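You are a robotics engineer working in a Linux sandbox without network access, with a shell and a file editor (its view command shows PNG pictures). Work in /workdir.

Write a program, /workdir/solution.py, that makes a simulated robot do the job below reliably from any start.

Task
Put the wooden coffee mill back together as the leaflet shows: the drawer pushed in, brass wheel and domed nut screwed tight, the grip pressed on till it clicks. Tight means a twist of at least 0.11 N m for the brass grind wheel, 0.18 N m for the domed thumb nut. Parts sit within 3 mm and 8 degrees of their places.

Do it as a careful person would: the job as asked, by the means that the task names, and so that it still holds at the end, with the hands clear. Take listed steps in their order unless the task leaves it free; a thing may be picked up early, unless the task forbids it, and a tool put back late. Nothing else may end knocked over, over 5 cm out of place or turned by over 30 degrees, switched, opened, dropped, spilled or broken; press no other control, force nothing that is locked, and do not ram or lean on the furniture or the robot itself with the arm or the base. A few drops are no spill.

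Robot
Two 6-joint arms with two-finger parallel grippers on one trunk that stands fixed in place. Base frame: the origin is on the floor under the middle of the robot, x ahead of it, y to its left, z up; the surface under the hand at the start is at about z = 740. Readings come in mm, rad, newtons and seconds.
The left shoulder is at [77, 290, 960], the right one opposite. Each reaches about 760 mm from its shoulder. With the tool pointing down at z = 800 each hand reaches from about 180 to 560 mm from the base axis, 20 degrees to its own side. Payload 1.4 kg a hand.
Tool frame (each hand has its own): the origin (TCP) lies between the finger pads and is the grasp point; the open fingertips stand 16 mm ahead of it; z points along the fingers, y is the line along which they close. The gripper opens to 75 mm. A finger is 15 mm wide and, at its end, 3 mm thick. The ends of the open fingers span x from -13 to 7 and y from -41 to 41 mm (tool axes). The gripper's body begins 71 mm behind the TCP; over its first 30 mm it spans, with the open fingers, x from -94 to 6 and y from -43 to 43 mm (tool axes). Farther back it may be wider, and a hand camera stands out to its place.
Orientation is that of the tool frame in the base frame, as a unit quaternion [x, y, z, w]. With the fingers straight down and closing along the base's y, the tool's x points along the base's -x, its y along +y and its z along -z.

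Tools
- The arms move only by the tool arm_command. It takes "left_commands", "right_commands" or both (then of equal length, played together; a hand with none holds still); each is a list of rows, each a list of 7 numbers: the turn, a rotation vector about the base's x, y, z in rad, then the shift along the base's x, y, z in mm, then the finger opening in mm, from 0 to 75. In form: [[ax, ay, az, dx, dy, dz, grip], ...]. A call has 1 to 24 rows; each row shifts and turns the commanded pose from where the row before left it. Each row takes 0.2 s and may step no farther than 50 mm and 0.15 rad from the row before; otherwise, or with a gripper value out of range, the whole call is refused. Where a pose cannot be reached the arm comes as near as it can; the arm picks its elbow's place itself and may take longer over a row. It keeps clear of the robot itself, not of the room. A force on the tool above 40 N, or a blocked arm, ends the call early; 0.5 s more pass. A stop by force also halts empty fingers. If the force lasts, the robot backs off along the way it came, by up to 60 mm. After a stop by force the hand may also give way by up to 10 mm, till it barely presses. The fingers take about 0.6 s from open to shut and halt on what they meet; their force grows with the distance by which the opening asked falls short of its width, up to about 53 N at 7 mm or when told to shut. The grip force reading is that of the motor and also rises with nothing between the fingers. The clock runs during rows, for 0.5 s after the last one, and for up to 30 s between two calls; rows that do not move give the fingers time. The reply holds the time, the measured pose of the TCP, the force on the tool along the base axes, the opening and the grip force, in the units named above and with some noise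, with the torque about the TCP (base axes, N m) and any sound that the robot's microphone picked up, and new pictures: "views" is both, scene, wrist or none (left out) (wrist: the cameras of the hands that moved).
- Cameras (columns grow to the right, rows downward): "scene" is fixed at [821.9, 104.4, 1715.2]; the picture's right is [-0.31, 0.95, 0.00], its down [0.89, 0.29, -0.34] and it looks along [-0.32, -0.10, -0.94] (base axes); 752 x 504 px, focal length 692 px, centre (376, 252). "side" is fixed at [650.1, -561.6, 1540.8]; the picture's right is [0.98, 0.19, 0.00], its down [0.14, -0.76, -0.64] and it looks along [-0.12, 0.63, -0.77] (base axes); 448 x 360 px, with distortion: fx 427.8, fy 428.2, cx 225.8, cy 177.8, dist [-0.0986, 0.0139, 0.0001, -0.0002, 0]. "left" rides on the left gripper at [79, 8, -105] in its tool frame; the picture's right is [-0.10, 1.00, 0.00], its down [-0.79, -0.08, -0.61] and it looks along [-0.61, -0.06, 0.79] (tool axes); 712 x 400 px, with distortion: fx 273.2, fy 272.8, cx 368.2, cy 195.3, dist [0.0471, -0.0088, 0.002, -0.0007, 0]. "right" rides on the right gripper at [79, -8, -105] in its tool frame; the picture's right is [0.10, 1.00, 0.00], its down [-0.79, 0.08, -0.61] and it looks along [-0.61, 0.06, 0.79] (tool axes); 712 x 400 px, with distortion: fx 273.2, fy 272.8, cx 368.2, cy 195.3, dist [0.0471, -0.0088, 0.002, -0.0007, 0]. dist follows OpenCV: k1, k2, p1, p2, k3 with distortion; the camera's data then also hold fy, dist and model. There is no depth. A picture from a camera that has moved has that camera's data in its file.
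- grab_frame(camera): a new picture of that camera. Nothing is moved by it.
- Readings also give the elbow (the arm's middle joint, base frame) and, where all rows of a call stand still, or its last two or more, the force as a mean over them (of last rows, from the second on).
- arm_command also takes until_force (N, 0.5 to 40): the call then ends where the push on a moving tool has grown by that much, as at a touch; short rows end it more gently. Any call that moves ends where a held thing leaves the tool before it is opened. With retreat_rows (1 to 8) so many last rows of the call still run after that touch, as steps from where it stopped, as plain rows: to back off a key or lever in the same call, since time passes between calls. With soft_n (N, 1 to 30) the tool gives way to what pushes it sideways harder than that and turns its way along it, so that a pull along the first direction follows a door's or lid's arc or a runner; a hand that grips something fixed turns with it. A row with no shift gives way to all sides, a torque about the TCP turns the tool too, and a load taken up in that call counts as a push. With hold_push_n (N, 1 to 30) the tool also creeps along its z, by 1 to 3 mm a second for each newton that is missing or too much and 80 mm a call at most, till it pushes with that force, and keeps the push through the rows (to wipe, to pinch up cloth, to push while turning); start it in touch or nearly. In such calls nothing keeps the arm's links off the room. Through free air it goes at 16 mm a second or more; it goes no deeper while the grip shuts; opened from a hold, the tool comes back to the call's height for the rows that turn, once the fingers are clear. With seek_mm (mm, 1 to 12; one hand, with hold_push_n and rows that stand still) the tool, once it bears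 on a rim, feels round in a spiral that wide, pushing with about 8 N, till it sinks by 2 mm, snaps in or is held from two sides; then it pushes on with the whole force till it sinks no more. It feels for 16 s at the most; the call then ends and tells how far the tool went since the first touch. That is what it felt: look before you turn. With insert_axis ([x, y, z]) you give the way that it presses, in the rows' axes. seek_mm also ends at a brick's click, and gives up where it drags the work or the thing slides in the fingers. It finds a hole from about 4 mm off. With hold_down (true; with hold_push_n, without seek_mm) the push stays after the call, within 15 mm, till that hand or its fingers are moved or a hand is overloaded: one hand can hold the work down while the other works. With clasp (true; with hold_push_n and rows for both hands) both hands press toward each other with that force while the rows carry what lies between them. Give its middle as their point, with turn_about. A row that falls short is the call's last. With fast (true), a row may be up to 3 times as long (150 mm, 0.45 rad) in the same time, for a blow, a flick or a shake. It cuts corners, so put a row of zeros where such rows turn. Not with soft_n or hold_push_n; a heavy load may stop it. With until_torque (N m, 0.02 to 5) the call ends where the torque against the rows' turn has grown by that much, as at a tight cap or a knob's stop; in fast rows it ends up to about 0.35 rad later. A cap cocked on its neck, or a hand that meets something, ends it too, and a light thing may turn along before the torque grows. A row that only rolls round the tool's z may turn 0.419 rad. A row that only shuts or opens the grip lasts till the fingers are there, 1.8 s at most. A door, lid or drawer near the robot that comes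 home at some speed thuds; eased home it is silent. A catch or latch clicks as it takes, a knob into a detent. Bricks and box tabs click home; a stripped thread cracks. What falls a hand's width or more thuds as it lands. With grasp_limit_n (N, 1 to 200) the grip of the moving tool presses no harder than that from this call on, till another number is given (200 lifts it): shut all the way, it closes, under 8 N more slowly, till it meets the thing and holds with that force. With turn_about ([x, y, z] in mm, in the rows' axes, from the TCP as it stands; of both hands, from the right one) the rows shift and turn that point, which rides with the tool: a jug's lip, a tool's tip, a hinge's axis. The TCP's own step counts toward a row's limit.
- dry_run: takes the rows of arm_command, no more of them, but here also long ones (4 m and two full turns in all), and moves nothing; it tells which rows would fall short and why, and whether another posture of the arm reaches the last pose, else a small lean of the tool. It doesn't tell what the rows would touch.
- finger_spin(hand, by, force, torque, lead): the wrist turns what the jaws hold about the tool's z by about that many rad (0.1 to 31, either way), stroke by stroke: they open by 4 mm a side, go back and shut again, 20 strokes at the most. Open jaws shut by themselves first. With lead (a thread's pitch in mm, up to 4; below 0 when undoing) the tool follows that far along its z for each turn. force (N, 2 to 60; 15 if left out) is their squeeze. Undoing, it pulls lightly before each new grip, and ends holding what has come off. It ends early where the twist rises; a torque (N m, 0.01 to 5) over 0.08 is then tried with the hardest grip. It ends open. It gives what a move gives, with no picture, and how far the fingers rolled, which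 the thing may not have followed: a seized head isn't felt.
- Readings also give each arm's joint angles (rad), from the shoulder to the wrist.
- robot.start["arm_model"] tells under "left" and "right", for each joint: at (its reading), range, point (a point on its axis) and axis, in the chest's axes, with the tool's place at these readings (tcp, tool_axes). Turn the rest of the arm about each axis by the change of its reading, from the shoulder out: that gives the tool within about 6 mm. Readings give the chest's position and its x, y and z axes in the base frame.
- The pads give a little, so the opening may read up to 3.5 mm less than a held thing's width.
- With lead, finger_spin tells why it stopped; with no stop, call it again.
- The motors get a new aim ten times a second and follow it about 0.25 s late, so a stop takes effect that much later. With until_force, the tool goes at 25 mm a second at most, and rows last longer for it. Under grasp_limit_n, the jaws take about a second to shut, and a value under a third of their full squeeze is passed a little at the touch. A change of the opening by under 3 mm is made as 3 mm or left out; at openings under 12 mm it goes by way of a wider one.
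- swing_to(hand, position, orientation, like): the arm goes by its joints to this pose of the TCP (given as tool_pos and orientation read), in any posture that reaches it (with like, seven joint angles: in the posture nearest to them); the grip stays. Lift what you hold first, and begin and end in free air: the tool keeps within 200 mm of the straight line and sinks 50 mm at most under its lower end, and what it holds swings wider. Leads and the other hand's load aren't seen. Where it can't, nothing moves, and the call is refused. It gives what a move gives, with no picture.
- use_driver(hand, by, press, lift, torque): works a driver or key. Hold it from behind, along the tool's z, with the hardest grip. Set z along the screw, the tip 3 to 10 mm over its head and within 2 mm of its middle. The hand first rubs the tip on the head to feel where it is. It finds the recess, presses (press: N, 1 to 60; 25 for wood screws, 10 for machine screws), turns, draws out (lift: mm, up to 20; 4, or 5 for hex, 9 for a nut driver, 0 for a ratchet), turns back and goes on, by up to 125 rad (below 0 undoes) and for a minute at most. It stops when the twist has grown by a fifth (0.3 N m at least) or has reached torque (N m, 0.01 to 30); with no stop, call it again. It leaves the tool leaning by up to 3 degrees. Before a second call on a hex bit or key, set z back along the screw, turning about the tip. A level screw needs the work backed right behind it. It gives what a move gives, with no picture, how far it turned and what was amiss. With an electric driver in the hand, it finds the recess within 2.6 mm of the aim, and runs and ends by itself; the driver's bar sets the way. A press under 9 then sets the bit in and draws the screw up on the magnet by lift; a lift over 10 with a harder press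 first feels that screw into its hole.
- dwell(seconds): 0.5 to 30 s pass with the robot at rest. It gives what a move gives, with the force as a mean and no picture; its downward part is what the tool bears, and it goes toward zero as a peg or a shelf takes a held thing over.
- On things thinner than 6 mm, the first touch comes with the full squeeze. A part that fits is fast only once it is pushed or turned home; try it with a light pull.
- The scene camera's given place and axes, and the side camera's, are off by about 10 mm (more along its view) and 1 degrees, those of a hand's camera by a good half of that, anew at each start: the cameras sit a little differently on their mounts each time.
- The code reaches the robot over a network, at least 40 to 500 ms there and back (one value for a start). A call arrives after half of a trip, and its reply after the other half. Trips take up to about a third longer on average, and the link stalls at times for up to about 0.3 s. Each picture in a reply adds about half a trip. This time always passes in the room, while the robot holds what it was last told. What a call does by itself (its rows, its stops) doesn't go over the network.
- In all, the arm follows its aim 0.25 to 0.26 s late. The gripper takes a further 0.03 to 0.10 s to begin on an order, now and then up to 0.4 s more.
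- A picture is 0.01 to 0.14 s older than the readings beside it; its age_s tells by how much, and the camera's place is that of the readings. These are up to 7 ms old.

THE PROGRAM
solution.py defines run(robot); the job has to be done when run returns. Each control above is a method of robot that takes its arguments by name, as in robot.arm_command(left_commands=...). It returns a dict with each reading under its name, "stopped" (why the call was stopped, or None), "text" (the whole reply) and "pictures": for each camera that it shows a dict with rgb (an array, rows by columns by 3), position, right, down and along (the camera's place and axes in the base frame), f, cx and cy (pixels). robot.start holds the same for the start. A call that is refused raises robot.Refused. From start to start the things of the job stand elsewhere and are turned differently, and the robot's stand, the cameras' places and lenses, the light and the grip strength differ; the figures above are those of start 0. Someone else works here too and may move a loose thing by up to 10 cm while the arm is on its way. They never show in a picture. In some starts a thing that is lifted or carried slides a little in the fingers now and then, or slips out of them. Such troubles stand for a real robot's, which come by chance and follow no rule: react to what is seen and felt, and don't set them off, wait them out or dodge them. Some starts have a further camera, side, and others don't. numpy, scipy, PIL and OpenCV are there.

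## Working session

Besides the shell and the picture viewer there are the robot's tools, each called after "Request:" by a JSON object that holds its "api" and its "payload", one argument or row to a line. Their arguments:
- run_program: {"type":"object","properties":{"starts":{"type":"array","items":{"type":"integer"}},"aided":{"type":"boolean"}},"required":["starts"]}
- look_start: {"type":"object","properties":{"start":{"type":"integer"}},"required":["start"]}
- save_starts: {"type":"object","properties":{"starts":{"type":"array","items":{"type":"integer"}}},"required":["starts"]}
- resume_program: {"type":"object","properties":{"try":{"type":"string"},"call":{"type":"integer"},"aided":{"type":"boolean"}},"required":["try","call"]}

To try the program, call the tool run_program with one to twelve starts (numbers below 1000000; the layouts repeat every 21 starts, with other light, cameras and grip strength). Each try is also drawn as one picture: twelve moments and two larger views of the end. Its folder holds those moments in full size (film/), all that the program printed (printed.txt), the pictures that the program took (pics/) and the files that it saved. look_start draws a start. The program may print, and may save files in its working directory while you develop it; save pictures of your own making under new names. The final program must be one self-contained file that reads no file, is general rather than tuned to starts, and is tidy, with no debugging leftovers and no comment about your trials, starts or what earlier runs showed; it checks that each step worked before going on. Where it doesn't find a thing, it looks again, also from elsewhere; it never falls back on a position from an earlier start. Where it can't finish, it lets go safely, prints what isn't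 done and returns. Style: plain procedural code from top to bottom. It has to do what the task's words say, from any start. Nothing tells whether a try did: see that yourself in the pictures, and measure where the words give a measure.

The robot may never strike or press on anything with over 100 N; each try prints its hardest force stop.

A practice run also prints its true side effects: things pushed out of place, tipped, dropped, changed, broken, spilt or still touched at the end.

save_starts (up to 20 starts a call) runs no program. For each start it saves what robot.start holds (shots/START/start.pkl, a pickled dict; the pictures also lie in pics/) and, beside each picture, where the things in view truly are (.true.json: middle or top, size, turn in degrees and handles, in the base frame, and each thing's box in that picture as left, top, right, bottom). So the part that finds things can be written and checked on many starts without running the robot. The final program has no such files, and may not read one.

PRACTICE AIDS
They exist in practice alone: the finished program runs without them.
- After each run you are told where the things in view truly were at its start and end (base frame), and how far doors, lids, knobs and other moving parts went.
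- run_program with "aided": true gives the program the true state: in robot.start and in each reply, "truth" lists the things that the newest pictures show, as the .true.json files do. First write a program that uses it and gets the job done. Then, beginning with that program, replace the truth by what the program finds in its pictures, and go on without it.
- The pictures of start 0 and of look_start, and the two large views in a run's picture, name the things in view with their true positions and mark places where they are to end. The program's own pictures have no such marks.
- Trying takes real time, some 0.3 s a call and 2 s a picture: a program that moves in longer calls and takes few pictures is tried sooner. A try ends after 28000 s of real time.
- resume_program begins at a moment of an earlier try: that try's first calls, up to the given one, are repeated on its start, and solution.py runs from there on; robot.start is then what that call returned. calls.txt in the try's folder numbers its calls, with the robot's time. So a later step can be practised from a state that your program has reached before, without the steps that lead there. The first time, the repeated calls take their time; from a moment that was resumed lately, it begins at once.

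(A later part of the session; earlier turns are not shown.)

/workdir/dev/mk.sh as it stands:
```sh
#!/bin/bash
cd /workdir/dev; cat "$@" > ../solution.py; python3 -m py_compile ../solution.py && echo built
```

```bash
cd /workdir/dev; cp -r p p_bak65; cat p/2_mesh.py | cut -c1-140; sed -n '140,$p' p/6_handle.py | grep -n '"""\|#\|^def ' | cut -c1-150
```

```text
# ---------------------------------------------------------------- shapes

def tube(rings):
    """Corners and quadrilateral faces of a solid given as a row of closed rings."""
    count, sides = rings.shape[:2]
    faces = [[i * sides + k, i * sides + (k + 1) % sides, (i + 1) * sides + (k + 1) % sides, (i + 1) * sides + k]
             for i in range(count - 1) for k in range(sides)]
    return rings.reshape(-1, 3), np.array(faces)


def lathe(profile, pose=np.eye(4), sides=32):
    """A turned solid from (radius, height) pairs, running from the foot outward and up."""
    circle = level(np.arange(sides) * 2 * np.pi / sides)
    return tube(np.array([apply(pose, radius * circle + height * UP) for radius, height in profile]))


def loft(levels):
    """A solid from rectangles (x from, x to, y from, y to, height), running as for lathe."""
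    return tube(np.array([[[x1, y1, z], [x0, y1, z], [x0, y0, z], [x1, y0, z]] for x0, x1, y0, y1, z in levels], float))


def slab(profile, x=0.0, y=0.0):
    """A closed solid from (half width, half depth, height) triples around (x, y)."""
    profile = [(0, 0, profile[0][2]), *profile, (0, 0, profile[-1][2])]
    return loft([(x - a, x + a, y - b, y + b, z) for a, b, z in profile])


def model(*solids, spacing=1.5):
    """Triangles of some solids, and points along their edges with the normals of the two faces there."""
    triangles, edges = [], []
    for corners, faces in solids:
        quad = corners[faces]
        normal = np.cross(quad[:, 2] - quad[:, 0], quad[:, 3] - quad[:, 1])
        normal /= np.linalg.norm(normal, axis=1, keepdims=True) + 1e-12
        triangles += [quad[:, [0, 1, 2]], quad[:, [0, 2, 3]]]
        owner = {(face[k], face[(k + 1) % 4]): i for i, face in enumerate(faces.tolist()) for k in range(4)}
        edges += [[corners[a], corners[b], normal[i], normal[owner[b, a]]]
                  for (a, b), i in owner.items() if a < b and (b, a) in owner]
    edges, triangles = np.array(edges), np.concatenate(triangles)
    bend, length = (edges[:, 2] * edges[:, 3]).sum(1), np.linalg.norm(edges[:, 1] - edges[:, 0], axis=1)
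    counts = np.where((bend < 0.9999) & (length > 0.2), np.ceil(length / spacing), 0).astype(int)
    share = np.concatenate([(np.arange(count) + 0.5) / max(count, 1) for count in counts])[:, None]
    edges, bend, length = (np.repeat(values, counts, axis=0) for values in (edges, bend, length))
    area = np.linalg.norm(np.cross(triangles[:, 1] - triangles[:, 0], triangles[:, 2] - triangles[:, 0]), axis=1)
    return {"points": edges[:, 0] + share * (edges[:, 1] - edges[:, 0]), "along": (edges[:, 1] - edges[:, 0]) / length[:, None],
            "normals": edges[:, 2:], "sharp": bend < 0.75, "triangles": triangles[area > 1e-6]}


def ring(bore, radius, low, high):
    return lathe([(bore, low), (radius, low), (radius, high), (bore, high), (bore, low)])


def finger(side):
    """A finger in the tool's axes, with its pad on the middle plane."""
    levels = [(0, 0, 0, -66), (-60, 7.4, 23, -66), (-60, 7.4, 23, -54), (-44, 6.7, 17.3, -38), (-33.7, 6.1, 11.4, -23),
              (-26, 5.7, 6.4, -8), (-9.6, 5.8, 2.7, 14.6), (-8, 4.4, 1, 15.5), (0, 0, 0.5, 15.5)]
    return loft([(back, front, *sorted((0.5 * side, thick * side)), z) for back, front, thick, z in levels])


def box(x, y, low, high, at=(0, 0), rounding=0.0):
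    """A solid to keep clear of: its pose, its half sizes and the radius of its upright edges."""
    return upright([*at, (low + high) / 2]), np.array([x, y, (high - low) / 2]), rounding


def post(radius, low, high, at=(0, 0)):
    return box(radius, radius, low, high, at, radius)


MILL, DRAWER, CONE, BURR, SLEEVE, HOPPER = "mill box", "drawer", "cone burr", "ring burr", "sleeve", "hopper"
WHEEL, LOCK, CRANK, NUT, GRIP, LEAFLET = "brass wheel", "lock ring", "crank", "domed nut", "grip", "leaflet"
SPINDLE, PIN, SPOKES = "spindle", "crank pin", "hopper spokes"
PARTS = [DRAWER, CONE, BURR, SLEEVE, HOPPER, WHEEL, LOCK, CRANK, NUT, GRIP]  # in the leaflet's order
ROUND = [CONE, BURR, SLEEVE, WHEEL, LOCK, NUT, GRIP, SPINDLE, PIN]
THROW = np.array([77.5, 0.0, 0.0])
PIN_PROFILE = [(0, 0), (9.1, 0), (9.1, 7.4), (2.8, 7.4), (2.8, 20.5), (1.8, 22), (0, 22)]
SPOKE_SOLIDS = [slab([(15, 3.8, 44), (15, 3.8, 48.8)], x) for x in (-24, 24)]

# Each thing's origin is at the middle of its foot; the crank's is under its hub, the drawer's behind its front.
SHAPES = {
    MILL: model(slab([(62.3, 62.3, 2.5), (64, 64, 4.2), (64, 64, 12.6), (62, 62, 14.6)]), slab([(52, 52, 14.6), (52, 52, 79)]),
                slab([(56.6, 56.6, 79), (57.6, 57.6, 80), (57.6, 57.6, 84), (56.6, 56.6, 85)]), ring(26.6, 28.5, 85, 90),
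                lathe([(0, 85), (4.7, 85), (4.7, 152.6), (3.7, 153.6), (0, 153.6)], sides=24),
                slab([(29, 0.05, 14.6), (29, 0.05, 53.2)], y=-52.05), slab([(25.5, 0.05, 57.7), (25.5, 0.05, 74.3)], y=-52.3)),
    SPINDLE: model(lathe([(0, 153.6), (2.6, 153.6), (2.6, 189), (1.6, 190), (0, 190)], sides=24), spacing=1),
    DRAWER: model(loft([(0, 0, 0, 0, 0), (-26, 26, 0, 76.5, 0), (-26, 26, 0, 76.5, 32.6), (-22.3, 22.3, 0, 72.8, 32.6),
                        (-22.3, 22.3, 0, 72.8, 3), (0, 0, 0, 0, 3)]), slab([(27.5, 3.65, 0), (27.5, 3.65, 37.9)], y=-3.65),
                  lathe([(0, 0), (4.5, 0), (4.5, 11), (9.8, 11), (9.8, 22), (0, 22)],
                        pose_of(spin([np.pi / 2, 0, 0]), [0, -7.3, 20.5]))),
    CONE: model(lathe([(5.1, 0), (15.1, 0), (15.1, 3.8), (10.9, 14.4), (8.9, 14.4), (8.9, 26), (5.1, 26), (5.1, 0)])),
    BURR: model(lathe([(16.4, 0), (22, 0), (22, 18.5), (20.7, 19.8), (16.4, 19.8), (16.4, 0)])),
    SLEEVE: model(ring(5.15, 8, 0, 22)),
    HOPPER: model(lathe([(23, 0), (26, 0), (26, 17), (42, 33), (42, 48.8), (39, 48.8), (39, 34), (23, 18), (23, 0)], sides=48),
                  ring(5.4, 10, 41, 48.8), *SPOKE_SOLIDS),
    SPOKES: model(*SPOKE_SOLIDS),
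    WHEEL: model(ring(5, 15.5, 0, 12.4)),
    LOCK: model(ring(3.2, 11.9, 0, 8.2)),
    CRANK: model(ring(3, 11, 0, 16), slab([(30, 6.6, 0), (30, 6.6, 7.5)], 39), lathe(PIN_PROFILE, upright(THROW))),
    PIN: model(lathe(PIN_PROFILE), spacing=1),
    NUT: model(lathe([(0, 0), (12.8, 0), (12.8, 13.5), (12, 13.5), (9.3, 18.7), (6.2, 20.8), (0, 21.5)])),
    GRIP: model(lathe([(0, 0), (11, 0), (11, 20.6), (14.4, 22.3), (14.6, 28.3), (13.9, 31.5), (7.1, 37), (0, 37.2)])),
    LEAFLET: model(loft([(0, 0, -93, -93, 5), (-210, 210, -96, -90, 5), (-210, 210, 55, 61, 267), (0, 0, 58, 58, 267)]), spacing=4),
}
FINGERS = {side: model(finger(side)) for side in (1, -1)}

SOLIDS = {
    MILL: [box(64, 64, 0, 15), box(52, 52, 15, 79), box(58, 58, 79, 85), post(28.5, 85, 90), post(4.8, 85, 154)],
    SPINDLE: [post(2.8, 154, 190)], PIN: [],
    DRAWER: [box(28, 3.7, 0, 38, (0, -3.7)), box(10, 11, 10, 31, (0, -18)), box(26, 38, 0, 3, (0, 38)), box(26, 2, 0, 33, (0, 74.5)),
             box(2, 38, 0, 33, (-24, 38)), box(2, 38, 0, 33, (24, 38))],
    CONE: [post(15, 0, 8), post(13, 8, 15), post(9, 15, 26)], BURR: [post(22, 0, 20)], SLEEVE: [post(8, 0, 22)],
    HOPPER: [post(26, 0, 20), post(42, 25, 49)], WHEEL: [post(16, 0, 12)], LOCK: [post(12, 0, 8)],
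    CRANK: [post(11, 0, 16), box(39, 7, 0, 8, (39, 0)), post(9.5, 0, 8, THROW[:2]), post(3, 8, 22, THROW[:2])],
    NUT: [post(13, 0, 21.5)], GRIP: [post(11, 0, 21), post(14.5, 21, 37)],
    LEAFLET: [(pose_of(spin([-30 * DEGREE, 0, 0]), [0, -17.5, 136]), np.array([210, 3, 152]), 0.0),
              box(210, 96, 0, 6), box(30, 50, 0, 170, (0, 48))],
}
# Places that are not this job's: the robot's own trunk and the neighbouring work places with their leaflets.
KEEP_OUT = [box(150, 230, 0, 900), box(190, 300, TABLE, TABLE + 22, (570, -625)), box(190, 200, TABLE, TABLE + 45, (570, -715)),
            box(400, 200, TABLE, TABLE + 270, (500, 830)),
            *((upright([261, -620, TABLE], np.pi / 2) @ pose, half + 4, 0.0) for pose, half, _ in SOLIDS[LEAFLET])]
WEIGHT = {DRAWER: 0.9, CONE: 0.5, BURR: 0.9, HOPPER: 1.3, WHEEL: 0.6, CRANK: 0.5, NUT: 0.5}
EXTENT = {name: np.linalg.norm(shape["points"], axis=1).max() for name, shape in SHAPES.items()}
# Per part: the directions, in its own axes, that may point down once it has fallen over. Plain rings are alike either way up.
FALLEN = {DRAWER: [(1, 0, 0), (-1, 0, 0), (0, 1, 0), (0, 0.07, 1)], CRANK: [(0.025, 1, 0), (0.025, -1, 0), (-0.07, 0, 1)],
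          CONE: [(1, 0, 0.28), UP], HOPPER: [(1, 0, -0.48), UP], NUT: [(1, 0, 0), UP], GRIP: [(1, 0, -0.15), UP],
          **dict.fromkeys((BURR, SLEEVE, WHEEL, LOCK), [(1, 0, 0)])}


def surface_of(name, count=40):
    """Points spread evenly over a thing's faces."""
    triangles, random = SHAPES[name]["triangles"], np.random.default_rng(0)
    area = np.linalg.norm(np.cross(triangles[:, 1] - triangles[:, 0], triangles[:, 2] - triangles[:, 0]), axis=1)
    shares = random.dirichlet(np.ones(3), count)
    return np.einsum("nk,nkj->nj", shares, triangles[random.choice(len(area), count, p=area / area.sum())])


def middle_of(name):
    points = SHAPES[name]["points"]
    return (points.min(0) + points.max(0)) / 2


def downs_of(name, sides=1):
    """The directions in a thing's own axes that may point down, its foot's first; a turned part is tried on so many sides."""
    downs = [-UP]
    for down in FALLEN.get(name, ()):
        count = sides if name not in (DRAWER, CRANK) and down[0] else 1
        downs += list(spin(np.outer(np.arange(count) * 2 * np.pi / count, UP)) @ down / np.linalg.norm(down))
    return np.array(downs)


def touching(name, pose):
    """A thing's pose when it is lowered or raised till it just touches the table."""
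    return shifted(pose, (TABLE - pose[2, 3] - min((SHAPES[name]["points"] @ pose[2, :3]).min(), 0)) * UP)


def resting(name, pose, down=None):
    """A thing's pose when it is tipped about its middle to rest on the table: on a given side, or on the nearest."""
    downs = downs_of(name, 360)
    now = pose[:3, :3] @ (downs[(downs @ pose[2, :3]).argmin()] if down is None else down)
    tip = spin(level(np.arctan2(now[0], -now[1])) * np.arccos(np.clip(-now[2], -1, 1)))
    return touching(name, pose_of(tip @ pose[:3, :3], apply(pose, middle_of(name))) @ upright(-middle_of(name)))


def spins_freely(name, pose):
    """Whether a thing looks the same however it is turned about the vertical."""
    return name in ROUND and abs(pose[2, 2]) > 0.8


4:def grasp_for_seat(name):
11:def loose_things():
15:def footprint(name):
16:    """Points along the foot of a thing's outline, in its own axes."""
21:def free_spot(name, needed):
22:    """A place on the table, away from the needed balls, to which a hand can bring a thing: that grasp and the thing's pose there."""
44:def pinches_of(name):
45:    """All ways to hold a part: tool poses in its own axes, in rows of pitches, each row's width and how awkward each way is."""
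59:def costs_at(hand, name, poses, pinches):
60:    """How awkward each way to hold a part is at some poses that have the same side down: for taking it, and for putting it there."""
77:def resting_places(name):
78:    """For each side of a part but its top: poses with that side down at the freest places of the table."""
93:def plan_regrasp(name):
94:    """The first of one or two moves that stand a part up at a handy place: the hand, its pose, the width and where the part goes.
97:    """
122:def plan_fetch(name):
123:    """A move that fetches a part from beyond the usual reach: the hand, its pose, the width and where the part goes.
126:    """
150:def swept_by_mill(goal):
151:    """Points that the mill's foot, and the knob of a drawer that is in, pass on the way to a new pose."""
157:def knob_push(mill, solids):
158:    """The best way for the right hand to push the drawer home with the back of a finger: its room and its last pose."""
167:def plan_drawer():
168:    """A pose of the mill in which the right hand can put the drawer in, the balls of room that this needs, and what lies in them."""
209:def ease_in_turn(name, mill):
210:    """How well a part can be taken and set on when its turn has come, with the mill at some pose."""
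221:def plan_rest(first):
222:    """A pose of the mill, near its first one, in which even the hardest part is easy to take and to set on."""
```

```bash
cd /workdir/dev; ./mk.sh p/*.py; python3 unused.py; grep -n "open(\|pickle\|truth\|import \|print(" ../solution.py; python3 -m pyflakes ../solution.py 2>&1 | head; wc ../solution.py; grep -n -i "start [0-9]\|trial\|earlier\|debug\|todo" ../solution.py
```

```text
built
unused ['run']
early [('placed_view', 478, 483), ('eye_of', 480, 502), ('arm_balls', 493, 752), ('posture', 475, 858), ('tool_now', 795, 864), ('gap_of', 475, 868), ('forget', 902, 1054), ('move_aside', 1765, 1784), ('find_seated', 2004, 2007), ('clicked', 2137, 2146)]
shadow watch {'hidden'}
long 0 135 2252
2:import cv2
3:import numpy as np
4:from scipy import linalg, sparse
5:from scipy.sparse.csgraph import connected_components
6:from scipy.spatial.distance import cdist
7:from scipy.spatial.transform import Rotation
983:        print(f"The {hand} arm keeps its aim ({refusal}).")
1163:def footprint(name):
1175:    room = np.minimum(distance_to(solids_but(name), spots[:, None] + apply(turned, footprint(name))).min(1),
1300:    foot = footprint(MILL)
1339:        body = np.concatenate([apply(drawer_pose(mill, out), footprint(DRAWER) - 8 * UP) for out in (60, 100)])
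1534:            print(f"The {name} is not seen on the table.")
2230:            print(f"Trying again, as {trouble}.")
2246:        print(f"Stopped, as {trouble}. Not done: {', '.join(to_do)}.")
2251:            print(f"The hands are not clear yet, as {trouble}.")
python3.13: No module named pyflakes
  2251  15373 117737 ../solution.py
1361:    for earlier in PARTS[1:PARTS.index(name)]:
1362:        WORLD[earlier] = seat_pose(earlier, HOME[earlier])
```

Request:
{"api": "run_program", "payload": {
  "starts": [20,58,59,61,63,64,66,69,72,75]
}}

```text
start 20: the program ran to its end; ended at 214 s after 101 calls; force stops 0; side effects: none; picture: runs/066_start20/film.png
truly, at the start (base frame, mm): table mill box middle [446.0, 5.0, 835.0], turned 81.0 degrees; cone burr middle [489.0, -102.0, 753.0], turned 102.0 degrees; ring burr middle [431.0, -118.0, 750.0], turned 87.0 degrees; white sleeve middle [533.0, -261.0, 751.0], turned 113.0 degrees; green hopper middle [454.0, -231.0, 764.0], turned 108.0 degrees; red lock ring middle [473.0, 234.0, 744.0], turned 97.0 degrees; black crank middle [551.0, 169.0, 751.0], turned 96.0 degrees; grounds tray middle [726.0, -54.0, 759.0], turned -33.0 degrees; brass grind wheel middle [442.0, 125.0, 746.0], turned 112.0 degrees; domed thumb nut middle [683.0, 113.0, 751.0], turned 66.0 degrees; wooden crank grip middle [677.0, 215.0, 759.0], turned 89.0 degrees; leaflet middle [261.0, -10.0, 873.0], turned 90.0 degrees; deck board middle [380.0, 730.0, 747.0], turned 180.0 degrees; blue clock rim middle [490.0, -415.0, 749.0], turned 90.0 degrees
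truly, at the end (base frame, mm): table mill box middle [446.0, 5.0, 835.0], turned 81.0 degrees; cone burr middle [489.0, -102.0, 753.0], turned 102.0 degrees; ring burr middle [431.0, -118.0, 750.0], turned 87.0 degrees; white sleeve middle [533.0, -261.0, 751.0], turned 113.0 degrees; green hopper middle [454.0, -231.0, 764.0], turned 108.0 degrees; red lock ring middle [473.0, 234.0, 744.0], turned 97.0 degrees; black crank middle [551.0, 169.0, 751.0], turned 96.0 degrees; grounds tray middle [726.0, -54.0, 759.0], turned -33.0 degrees; brass grind wheel middle [442.0, 125.0, 746.0], turned 112.0 degrees; domed thumb nut middle [683.0, 113.0, 751.0], turned 66.0 degrees; wooden crank grip middle [677.0, 215.0, 759.0], turned 89.0 degrees; blue clock rim middle [490.0, -415.0, 749.0], turned 90.0 degrees; leaflet middle [261.0, -620.0, 873.0], turned 90.0 degrees; tide clock case middle [515.0, -620.0, 760.0], turned 90.0 degrees; red clock hand middle [633.0, -393.0, 746.0], turned 160.0 degrees; clock cell middle [644.0, -485.0, 755.0], turned 90.0 degrees
Trying again, as no hand can take the drawer as it lies.
Trying again, as no hand can take the drawer as it lies.
Trying again, as no hand can take the drawer as it lies.
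Trying again, as no hand can take the drawer as it lies.
Trying again, as no hand can take the drawer as it lies.
Stopped, as no hand can take the drawer as it lies. Not done: drawer, cone burr, ring burr, sleeve, hopper, brass wheel, lock ring, crank, domed nut, grip.

start 58: the program ran to its end; ended at 2118 s after 745 calls; force stops 0; side effects: none; picture: runs/066_start58/film.png
truly, at the start (base frame, mm): table mill box middle [464.0, 1.0, 835.0], turned 79.0 degrees; cone burr middle [519.0, -112.0, 753.0], turned 83.0 degrees; ring burr middle [442.0, -120.0, 750.0], turned 75.0 degrees; white sleeve middle [571.0, -117.0, 751.0], turned 87.0 degrees; green hopper middle [464.0, -222.0, 764.0], turned 92.0 degrees; red lock ring middle [430.0, 227.0, 744.0], turned 110.0 degrees; black crank middle [542.0, 176.0, 751.0], turned 94.0 degrees; grounds tray middle [718.0, -129.0, 759.0], turned -5.0 degrees; brass grind wheel middle [444.0, 144.0, 746.0], turned 87.0 degrees; domed thumb nut middle [605.0, 92.0, 751.0], turned 76.0 degrees; wooden crank grip middle [533.0, 281.0, 759.0], turned 125.0 degrees; leaflet middle [261.0, -620.0, 873.0], turned 90.0 degrees; blue clock rim middle [490.0, -415.0, 749.0], turned 90.0 degrees; tide clock case middle [515.0, -620.0, 760.0], turned 90.0 degrees; deck board middle [380.0, 730.0, 747.0], turned 180.0 degrees; clock cell middle [644.0, -485.0, 755.0], turned 90.0 degrees
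truly, at the end (base frame, mm): table mill box middle [463.0, 1.0, 835.0], turned 79.0 degrees; cone burr middle [463.0, 1.0, 838.0], turned 92.0 degrees; ring burr middle [463.0, 1.0, 835.0], turned 68.0 degrees; white sleeve middle [463.0, 1.0, 862.0], turned 102.0 degrees; green hopper middle [464.0, 1.0, 855.0], turned 78.0 degrees; red lock ring middle [463.0, 0.0, 897.0], turned 75.0 degrees; black crank middle [469.0, 38.0, 912.0], turned 81.0 degrees; grounds tray middle [483.0, -4.0, 773.0], turned 79.0 degrees; brass grind wheel middle [463.0, 1.0, 887.0], turned 129.0 degrees; domed thumb nut middle [463.0, 1.0, 928.0], turned 41.0 degrees; wooden crank grip middle [453.0, 170.0, 753.0], turned 0.0 degrees; blue clock rim middle [490.0, -415.0, 749.0], turned 90.0 degrees; leaflet middle [261.0, -620.0, 873.0], turned 90.0 degrees; red clock hand middle [633.0, -393.0, 746.0], turned 160.0 degrees; tide clock case middle [515.0, -620.0, 760.0], turned 90.0 degrees; clock cell middle [644.0, -485.0, 755.0], turned 90.0 degrees
Trying again, as the domed nut slipped out of the fingers.
Trying again, as the grip slipped out of the fingers.
Trying again, as the grip is not where it was.
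Trying again, as the fingers do not get down to the grip.
Trying again, as the fingers do not get down to the grip.
Trying again, as the fingers do not get down to the grip.
Stopped, as the fingers do not get down to the grip. Not done: grip.

start 59: the program ran to its end; ended at 1516 s after 608 calls; force stops 0; side effects: none; picture: runs/066_start59/film.png
truly, at the start (base frame, mm): table mill box middle [445.0, -1.0, 835.0], turned 85.0 degrees; cone burr middle [510.0, -146.0, 753.0], turned 91.0 degrees; ring burr middle [428.0, -135.0, 750.0], turned 108.0 degrees; white sleeve middle [589.0, -147.0, 751.0], turned 84.0 degrees; green hopper middle [461.0, -255.0, 764.0], turned 116.0 degrees; red lock ring middle [468.0, 218.0, 744.0], turned 57.0 degrees; black crank middle [545.0, 155.0, 751.0], turned 104.0 degrees; grounds tray middle [688.0, -206.0, 759.0], turned 32.0 degrees; brass grind wheel middle [444.0, 112.0, 746.0], turned 104.0 degrees; domed thumb nut middle [636.0, 82.0, 751.0], turned 122.0 degrees; wooden crank grip middle [497.0, 271.0, 759.0], turned 86.0 degrees; leaflet middle [261.0, -620.0, 873.0], turned 90.0 degrees; blue clock rim middle [490.0, -415.0, 749.0], turned 90.0 degrees; deck board middle [380.0, 730.0, 747.0], turned 180.0 degrees; tide clock case middle [515.0, -620.0, 760.0], turned 90.0 degrees; deck board middle [380.0, 820.0, 747.0], turned 180.0 degrees
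truly, at the end (base frame, mm): table mill box middle [443.0, 2.0, 835.0], turned 76.0 degrees; cone burr middle [444.0, 2.0, 838.0], turned 103.0 degrees; ring burr middle [443.0, 2.0, 835.0], turned 105.0 degrees; white sleeve middle [443.0, 2.0, 862.0], turned 108.0 degrees; green hopper middle [443.0, 2.0, 855.0], turned -104.0 degrees; red lock ring middle [443.0, 1.0, 897.0], turned 15.0 degrees; black crank middle [453.0, 38.0, 912.0], turned 74.0 degrees; grounds tray middle [463.0, -4.0, 773.0], turned 76.0 degrees; brass grind wheel middle [443.0, 2.0, 887.0], turned 151.0 degrees; domed thumb nut middle [443.0, 2.0, 928.0], turned 130.0 degrees; wooden crank grip middle [464.0, 77.0, 928.0], turned 62.0 degrees; blue clock rim middle [490.0, -415.0, 749.0], turned 90.0 degrees; leaflet middle [261.0, -620.0, 873.0], turned 90.0 degrees; tide clock case middle [515.0, -620.0, 760.0], turned 90.0 degrees; red clock hand middle [633.0, -393.0, 746.0], turned 160.0 degrees; clock cell middle [644.0, -485.0, 755.0], turned 90.0 degrees
Trying again, as the lock ring slipped out of the fingers.

start 61: the program ran to its end; ended at 1690 s after 654 calls; force stops 0; side effects: none; picture: runs/066_start61/film.png
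truly, at the start (base frame, mm): table mill box middle [462.0, 5.0, 835.0], turned 97.0 degrees; cone burr middle [571.0, -46.0, 753.0], turned 65.0 degrees; ring burr middle [457.0, -117.0, 750.0], turned 116.0 degrees; white sleeve middle [540.0, -136.0, 751.0], turned 93.0 degrees; green hopper middle [435.0, -239.0, 764.0], turned 55.0 degrees; red lock ring middle [462.0, 193.0, 744.0], turned 74.0 degrees; black crank middle [528.0, 184.0, 751.0], turned 97.0 degrees; grounds tray middle [631.0, -182.0, 759.0], turned -27.0 degrees; brass grind wheel middle [436.0, 123.0, 746.0], turned 94.0 degrees; domed thumb nut middle [623.0, 84.0, 751.0], turned 114.0 degrees; wooden crank grip middle [546.0, 285.0, 759.0], turned 55.0 degrees; leaflet middle [261.0, -620.0, 873.0], turned 90.0 degrees; blue clock rim middle [490.0, -415.0, 749.0], turned 90.0 degrees; deck board middle [380.0, 730.0, 747.0], turned -180.0 degrees; tide clock case middle [515.0, -620.0, 760.0], turned 90.0 degrees; deck board middle [380.0, 820.0, 747.0], turned -180.0 degrees
truly, at the end (base frame, mm): table mill box middle [461.0, 1.0, 835.0], turned 96.0 degrees; cone burr middle [461.0, 2.0, 838.0], turned 145.0 degrees; ring burr middle [461.0, 2.0, 835.0], turned 102.0 degrees; white sleeve middle [461.0, 2.0, 862.0], turned 119.0 degrees; green hopper middle [461.0, 2.0, 855.0], turned 99.0 degrees; red lock ring middle [461.0, 1.0, 897.0], turned 63.0 degrees; black crank middle [457.0, 39.0, 912.0], turned 95.0 degrees; grounds tray middle [481.0, 4.0, 773.0], turned 96.0 degrees; brass grind wheel middle [461.0, 1.0, 887.0], turned 130.0 degrees; domed thumb nut middle [461.0, 1.0, 928.0], turned 101.0 degrees; wooden crank grip middle [453.0, 79.0, 928.0], turned 26.0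 degrees; blue clock rim middle [490.0, -415.0, 749.0], turned 90.0 degrees; leaflet middle [261.0, -620.0, 873.0], turned 90.0 degrees; tide clock case middle [515.0, -620.0, 760.0], turned 90.0 degrees; red clock hand middle [634.0, -393.0, 746.0], turned 160.0 degrees; clock cell middle [644.0, -485.0, 755.0], turned 90.0 degrees
Trying again, as the drawer is not where it was.

start 63: the program ran to its end; ended at 655 s after 235 calls; force stops 0; side effects: none; picture: runs/066_start63/film.png
truly, at the start (base frame, mm): table mill box middle [503.0, -16.0, 835.0], turned 102.0 degrees; cone burr middle [523.0, -135.0, 753.0], turned 94.0 degrees; ring burr middle [442.0, -133.0, 750.0], turned 84.0 degrees; white sleeve middle [674.0, -105.0, 751.0], turned 97.0 degrees; green hopper middle [447.0, -230.0, 764.0], turned 93.0 degrees; red lock ring middle [395.0, 284.0, 744.0], turned 73.0 degrees; black crank middle [516.0, 160.0, 751.0], turned 61.0 degrees; grounds tray middle [744.0, -86.0, 759.0], turned -12.0 degrees; brass grind wheel middle [427.0, 97.0, 746.0], turned 78.0 degrees; domed thumb nut middle [619.0, -1.0, 751.0], turned 74.0 degrees; wooden crank grip middle [489.0, 257.0, 759.0], turned 98.0 degrees; blue clock rim middle [490.0, -415.0, 749.0], turned 90.0 degrees; leaflet middle [261.0, -620.0, 873.0], turned 90.0 degrees; deck board middle [380.0, 730.0, 747.0], turned 180.0 degrees; leaflet middle [271.0, 70.0, 873.0], turned 78.0 degrees; red clock hand middle [634.0, -393.0, 746.0], turned 160.0 degrees
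truly, at the end (base frame, mm): table mill box middle [487.0, -16.0, 835.0], turned 71.0 degrees; cone burr middle [523.0, -135.0, 753.0], turned 94.0 degrees; ring burr middle [442.0, -133.0, 750.0], turned 84.0 degrees; white sleeve middle [674.0, -105.0, 751.0], turned 97.0 degrees; green hopper middle [447.0, -230.0, 764.0], turned 93.0 degrees; red lock ring middle [395.0, 284.0, 744.0], turned 73.0 degrees; black crank middle [516.0, 160.0, 751.0], turned 61.0 degrees; grounds tray middle [634.0, 228.0, 759.0], turned 20.0 degrees; brass grind wheel middle [427.0, 97.0, 746.0], turned 78.0 degrees; domed thumb nut middle [619.0, -1.0, 751.0], turned 74.0 degrees; wooden crank grip middle [489.0, 257.0, 759.0], turned 98.0 degrees; blue clock rim middle [490.0, -415.0, 749.0], turned 90.0 degrees; leaflet middle [261.0, -620.0, 873.0], turned 90.0 degrees; red clock hand middle [634.0, -393.0, 746.0], turned 160.0 degrees; tide clock case middle [515.0, -620.0, 760.0], turned 90.0 degrees; clock cell middle [644.0, -485.0, 755.0], turned 90.0 degrees
Trying again, as the drawer cannot be taken that way.
Trying again, as there is no room to put the drawer in.
Trying again, as there is no room to put the drawer in.
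Trying again, as there is no room to put the drawer in.
Trying again, as there is no room to put the drawer in.
Stopped, as there is no room to put the drawer in. Not done: drawer, cone burr, ring burr, sleeve, hopper, brass wheel, lock ring, crank, domed nut, grip.

start 64: the program ran to its end; ended at 1652 s after 606 calls; force stops 0; side effects: none; picture: runs/066_start64/film.png
truly, at the start (base frame, mm): table mill box middle [524.0, -15.0, 835.0], turned 87.0 degrees; cone burr middle [518.0, -150.0, 753.0], turned 118.0 degrees; ring burr middle [438.0, -157.0, 750.0], turned 74.0 degrees; white sleeve middle [528.0, -219.0, 751.0], turned 88.0 degrees; green hopper middle [437.0, -252.0, 764.0], turned 90.0 degrees; red lock ring middle [446.0, 145.0, 744.0], turned 80.0 degrees; black crank middle [547.0, 153.0, 751.0], turned 66.0 degrees; grounds tray middle [655.0, -159.0, 759.0], turned 21.0 degrees; brass grind wheel middle [458.0, 93.0, 746.0], turned 105.0 degrees; domed thumb nut middle [679.0, 117.0, 751.0], turned 68.0 degrees; wooden crank grip middle [734.0, 121.0, 759.0], turned 99.0 degrees; leaflet middle [269.0, 2.0, 873.0], turned 88.0 degrees; blue clock rim middle [490.0, -415.0, 749.0], turned 90.0 degrees
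truly, at the end (base frame, mm): table mill box middle [523.0, -11.0, 835.0], turned 85.0 degrees; cone burr middle [522.0, -11.0, 838.0], turned 144.0 degrees; ring burr middle [523.0, -10.0, 835.0], turned 104.0 degrees; white sleeve middle [523.0, -11.0, 862.0], turned 123.0 degrees; green hopper middle [523.0, -11.0, 855.0], turned 85.0 degrees; red lock ring middle [523.0, -12.0, 897.0], turned 82.0 degrees; black crank middle [527.0, 27.0, 912.0], turned 83.0 degrees; grounds tray middle [543.0, -13.0, 773.0], turned 84.0 degrees; brass grind wheel middle [523.0, -11.0, 887.0], turned 160.0 degrees; domed thumb nut middle [523.0, -11.0, 928.0], turned 39.0 degrees; wooden crank grip middle [532.0, 66.0, 927.0], turned 92.0 degrees; blue clock rim middle [490.0, -415.0, 749.0], turned 90.0 degrees; leaflet middle [261.0, -620.0, 873.0], turned 90.0 degrees; red clock hand middle [633.0, -393.0, 746.0], turned 160.0 degrees; tide clock case middle [515.0, -620.0, 760.0], turned 90.0 degrees; clock cell middle [644.0, -485.0, 755.0], turned 90.0 degrees

start 66: the program ran to its end; ended at 289 s after 99 calls; force stops 0; side effects: none; picture: runs/066_start66/film.png
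truly, at the start (base frame, mm): table mill box middle [500.0, -14.0, 835.0], turned 84.0 degrees; cone burr middle [608.0, -64.0, 753.0], turned 64.0 degrees; ring burr middle [473.0, -151.0, 750.0], turned 81.0 degrees; white sleeve middle [514.0, -216.0, 751.0], turned 65.0 degrees; green hopper middle [440.0, -246.0, 764.0], turned 99.0 degrees; red lock ring middle [519.0, 233.0, 744.0], turned 82.0 degrees; black crank middle [564.0, 133.0, 751.0], turned 102.0 degrees; grounds tray middle [743.0, -79.0, 759.0], turned 8.0 degrees; brass grind wheel middle [404.0, 91.0, 746.0], turned 96.0 degrees; domed thumb nut middle [624.0, 44.0, 751.0], turned 70.0 degrees; wooden crank grip middle [502.0, 105.0, 759.0], turned 50.0 degrees; leaflet middle [261.0, -620.0, 873.0], turned 90.0 degrees; blue clock rim middle [490.0, -415.0, 749.0], turned 90.0 degrees; tide clock case middle [515.0, -620.0, 760.0], turned 90.0 degrees; deck board middle [380.0, 730.0, 747.0], turned 180.0 degrees
truly, at the end (base frame, mm): table mill box middle [500.0, -14.0, 835.0], turned 84.0 degrees; cone burr middle [608.0, -64.0, 753.0], turned 64.0 degrees; ring burr middle [473.0, -151.0, 750.0], turned 81.0 degrees; white sleeve middle [514.0, -216.0, 751.0], turned 65.0 degrees; green hopper middle [440.0, -246.0, 764.0], turned 99.0 degrees; red lock ring middle [519.0, 233.0, 744.0], turned 82.0 degrees; black crank middle [564.0, 133.0, 751.0], turned 102.0 degrees; grounds tray middle [743.0, -79.0, 759.0], turned 8.0 degrees; brass grind wheel middle [404.0, 91.0, 746.0], turned 96.0 degrees; domed thumb nut middle [624.0, 44.0, 751.0], turned 70.0 degrees; wooden crank grip middle [502.0, 105.0, 759.0], turned 50.0 degrees; blue clock rim middle [490.0, -415.0, 749.0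], turned 90.0 degrees; leaflet middle [261.0, -620.0, 873.0], turned 90.0 degrees; tide clock case middle [515.0, -620.0, 760.0], turned 90.0 degrees; red clock hand middle [633.0, -393.0, 746.0], turned 160.0 degrees; clock cell middle [644.0, -485.0, 755.0], turned 90.0 degrees
Trying again, as there is no free place for the drawer.
Trying again, as there is no free place for the drawer.
Trying again, as there is no free place for the drawer.
Trying again, as there is no free place for the drawer.
Trying again, as there is no free place for the drawer.
Stopped, as there is no free place for the drawer. Not done: drawer, cone burr, ring burr, sleeve, hopper, brass wheel, lock ring, crank, domed nut, grip.

start 69: the program ran to its end; ended at 1566 s after 628 calls; force stops 0; side effects: none; picture: runs/066_start69/film.png
truly, at the start (base frame, mm): table mill box middle [461.0, -7.0, 835.0], turned 98.0 degrees; cone burr middle [646.0, -55.0, 753.0], turned 68.0 degrees; ring burr middle [422.0, -164.0, 750.0], turned 85.0 degrees; white sleeve middle [519.0, -127.0, 751.0], turned 76.0 degrees; green hopper middle [454.0, -255.0, 764.0], turned 80.0 degrees; red lock ring middle [439.0, 230.0, 744.0], turned 94.0 degrees; black crank middle [550.0, 142.0, 751.0], turned 56.0 degrees; grounds tray middle [647.0, -232.0, 759.0], turned 39.0 degrees; brass grind wheel middle [453.0, 137.0, 746.0], turned 73.0 degrees; domed thumb nut middle [603.0, 62.0, 751.0], turned 64.0 degrees; wooden crank grip middle [627.0, 218.0, 759.0], turned 115.0 degrees; leaflet middle [275.0, -13.0, 873.0], turned 89.0 degrees; leaflet middle [261.0, -620.0, 873.0], turned 90.0 degrees; blue clock rim middle [490.0, -415.0, 749.0], turned 90.0 degrees; tide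 clock case middle [515.0, -620.0, 760.0], turned 90.0 degrees
truly, at the end (base frame, mm): table mill box middle [458.0, -6.0, 835.0], turned 81.0 degrees; cone burr middle [458.0, -5.0, 838.0], turned 70.0 degrees; ring burr middle [458.0, -5.0, 835.0], turned 86.0 degrees; white sleeve middle [458.0, -6.0, 862.0], turned 93.0 degrees; green hopper middle [458.0, -5.0, 855.0], turned 81.0 degrees; red lock ring middle [458.0, -6.0, 897.0], turned 66.0 degrees; black crank middle [464.0, 32.0, 912.0], turned 80.0 degrees; grounds tray middle [478.0, -10.0, 773.0], turned 80.0 degrees; brass grind wheel middle [458.0, -6.0, 887.0], turned 103.0 degrees; domed thumb nut middle [458.0, -6.0, 928.0], turned 40.0 degrees; wooden crank grip middle [471.0, 71.0, 927.0], turned 95.0 degrees; blue clock rim middle [490.0, -415.0, 749.0], turned 90.0 degrees; leaflet middle [261.0, -620.0, 873.0], turned 90.0 degrees; red clock hand middle [634.0, -393.0, 746.0], turned 160.0 degrees; tide clock case middle [515.0, -620.0, 760.0], turned 90.0 degrees; clock cell middle [644.0, -485.0, 755.0], turned 90.0 degrees

start 72: the program ran to its end; ended at 1587 s after 622 calls; force stops 0; side effects: none; picture: runs/066_start72/film.png
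truly, at the start (base frame, mm): table mill box middle [483.0, -19.0, 835.0], turned 82.0 degrees; cone burr middle [612.0, -36.0, 753.0], turned 112.0 degrees; ring burr middle [439.0, -134.0, 750.0], turned 74.0 degrees; white sleeve middle [565.0, -184.0, 751.0], turned 92.0 degrees; green hopper middle [471.0, -228.0, 764.0], turned 83.0 degrees; red lock ring middle [440.0, 207.0, 744.0], turned 82.0 degrees; black crank middle [504.0, 142.0, 751.0], turned 98.0 degrees; grounds tray middle [644.0, -218.0, 759.0], turned 28.0 degrees; brass grind wheel middle [426.0, 112.0, 746.0], turned 100.0 degrees; domed thumb nut middle [693.0, 45.0, 751.0], turned 114.0 degrees; wooden crank grip middle [567.0, 108.0, 759.0], turned 73.0 degrees; leaflet middle [278.0, -22.0, 873.0], turned 86.0 degrees; leaflet middle [261.0, -620.0, 873.0], turned 90.0 degrees; blue clock rim middle [490.0, -415.0, 749.0], turned 90.0 degrees; tide clock case middle [515.0, -620.0, 760.0], turned 90.0 degrees
truly, at the end (base frame, mm): table mill box middle [468.0, -37.0, 835.0], turned 68.0 degrees; cone burr middle [468.0, -37.0, 838.0], turned 98.0 degrees; ring burr middle [468.0, -37.0, 835.0], turned 27.0 degrees; white sleeve middle [468.0, -37.0, 862.0], turned 133.0 degrees; green hopper middle [468.0, -37.0, 855.0], turned 69.0 degrees; red lock ring middle [468.0, -38.0, 897.0], turned 57.0 degrees; black crank middle [482.0, -2.0, 912.0], turned 67.0 degrees; grounds tray middle [487.0, -46.0, 773.0], turned 68.0 degrees; brass grind wheel middle [468.0, -37.0, 887.0], turned 146.0 degrees; domed thumb nut middle [468.0, -37.0, 928.0], turned 114.0 degrees; wooden crank grip middle [498.0, 35.0, 928.0], turned 60.0 degrees; blue clock rim middle [490.0, -415.0, 749.0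], turned 90.0 degrees; leaflet middle [261.0, -620.0, 873.0], turned 90.0 degrees; red clock hand middle [633.0, -393.0, 746.0], turned 160.0 degrees; tide clock case middle [515.0, -620.0, 760.0], turned 90.0 degrees; clock cell middle [644.0, -485.0, 755.0], turned 90.0 degrees

start 75: the program ran to its end; ended at 384 s after 143 calls; force stops 0; side effects: none; picture: runs/066_start75/film.png
truly, at the start (base frame, mm): table mill box middle [444.0, -13.0, 835.0], turned 94.0 degrees; cone burr middle [567.0, -98.0, 753.0], turned 100.0 degrees; ring burr middle [464.0, -122.0, 750.0], turned 87.0 degrees; white sleeve middle [417.0, -152.0, 751.0], turned 98.0 degrees; green hopper middle [468.0, -238.0, 764.0], turned 101.0 degrees; red lock ring middle [464.0, 184.0, 744.0], turned 97.0 degrees; black crank middle [559.0, 114.0, 751.0], turned 100.0 degrees; grounds tray middle [704.0, -155.0, 759.0], turned -34.0 degrees; brass grind wheel middle [414.0, 123.0, 746.0], turned 63.0 degrees; domed thumb nut middle [680.0, 53.0, 751.0], turned 99.0 degrees; wooden crank grip middle [579.0, 238.0, 759.0], turned 88.0 degrees; leaflet middle [261.0, -10.0, 873.0], turned 90.0 degrees; leaflet middle [261.0, -620.0, 873.0], turned 90.0 degrees; blue clock rim middle [490.0, -415.0, 749.0], turned 90.0 degrees; tide clock case middle [515.0, -620.0, 760.0], turned 90.0 degrees
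truly, at the end (base frame, mm): table mill box middle [442.0, -9.0, 835.0], turned 79.0 degrees; cone burr middle [567.0, -98.0, 753.0], turned 100.0 degrees; ring burr middle [464.0, -122.0, 750.0], turned 87.0 degrees; white sleeve middle [417.0, -152.0, 751.0], turned 98.0 degrees; green hopper middle [468.0, -238.0, 764.0], turned 101.0 degrees; red lock ring middle [464.0, 184.0, 744.0], turned 97.0 degrees; black crank middle [559.0, 114.0, 751.0], turned 100.0 degrees; grounds tray middle [794.0, -127.0, 759.0], turned -31.0 degrees; brass grind wheel middle [414.0, 123.0, 746.0], turned 63.0 degrees; domed thumb nut middle [680.0, 53.0, 751.0], turned 99.0 degrees; wooden crank grip middle [579.0, 238.0, 759.0], turned 88.0 degrees; blue clock rim middle [490.0, -415.0, 749.0], turned 90.0 degrees; leaflet middle [261.0, -620.0, 873.0], turned 90.0 degrees; red clock hand middle [633.0, -393.0, 746.0], turned 160.0 degrees; tide clock case middle [515.0, -620.0, 760.0], turned 90.0 degrees; clock cell middle [644.0, -485.0, 755.0], turned 90.0 degrees
Trying again, as the drawer is not where it was.
Trying again, as no hand can take the drawer as it lies.
Trying again, as no hand can take the drawer as it lies.
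Trying again, as no hand can take the drawer as it lies.
Trying again, as no hand can take the drawer as it lies.
Stopped, as no hand can take the drawer as it lies. Not done: drawer, cone burr, ring burr, sleeve, hopper, brass wheel, lock ring, crank, domed nut, grip.
```

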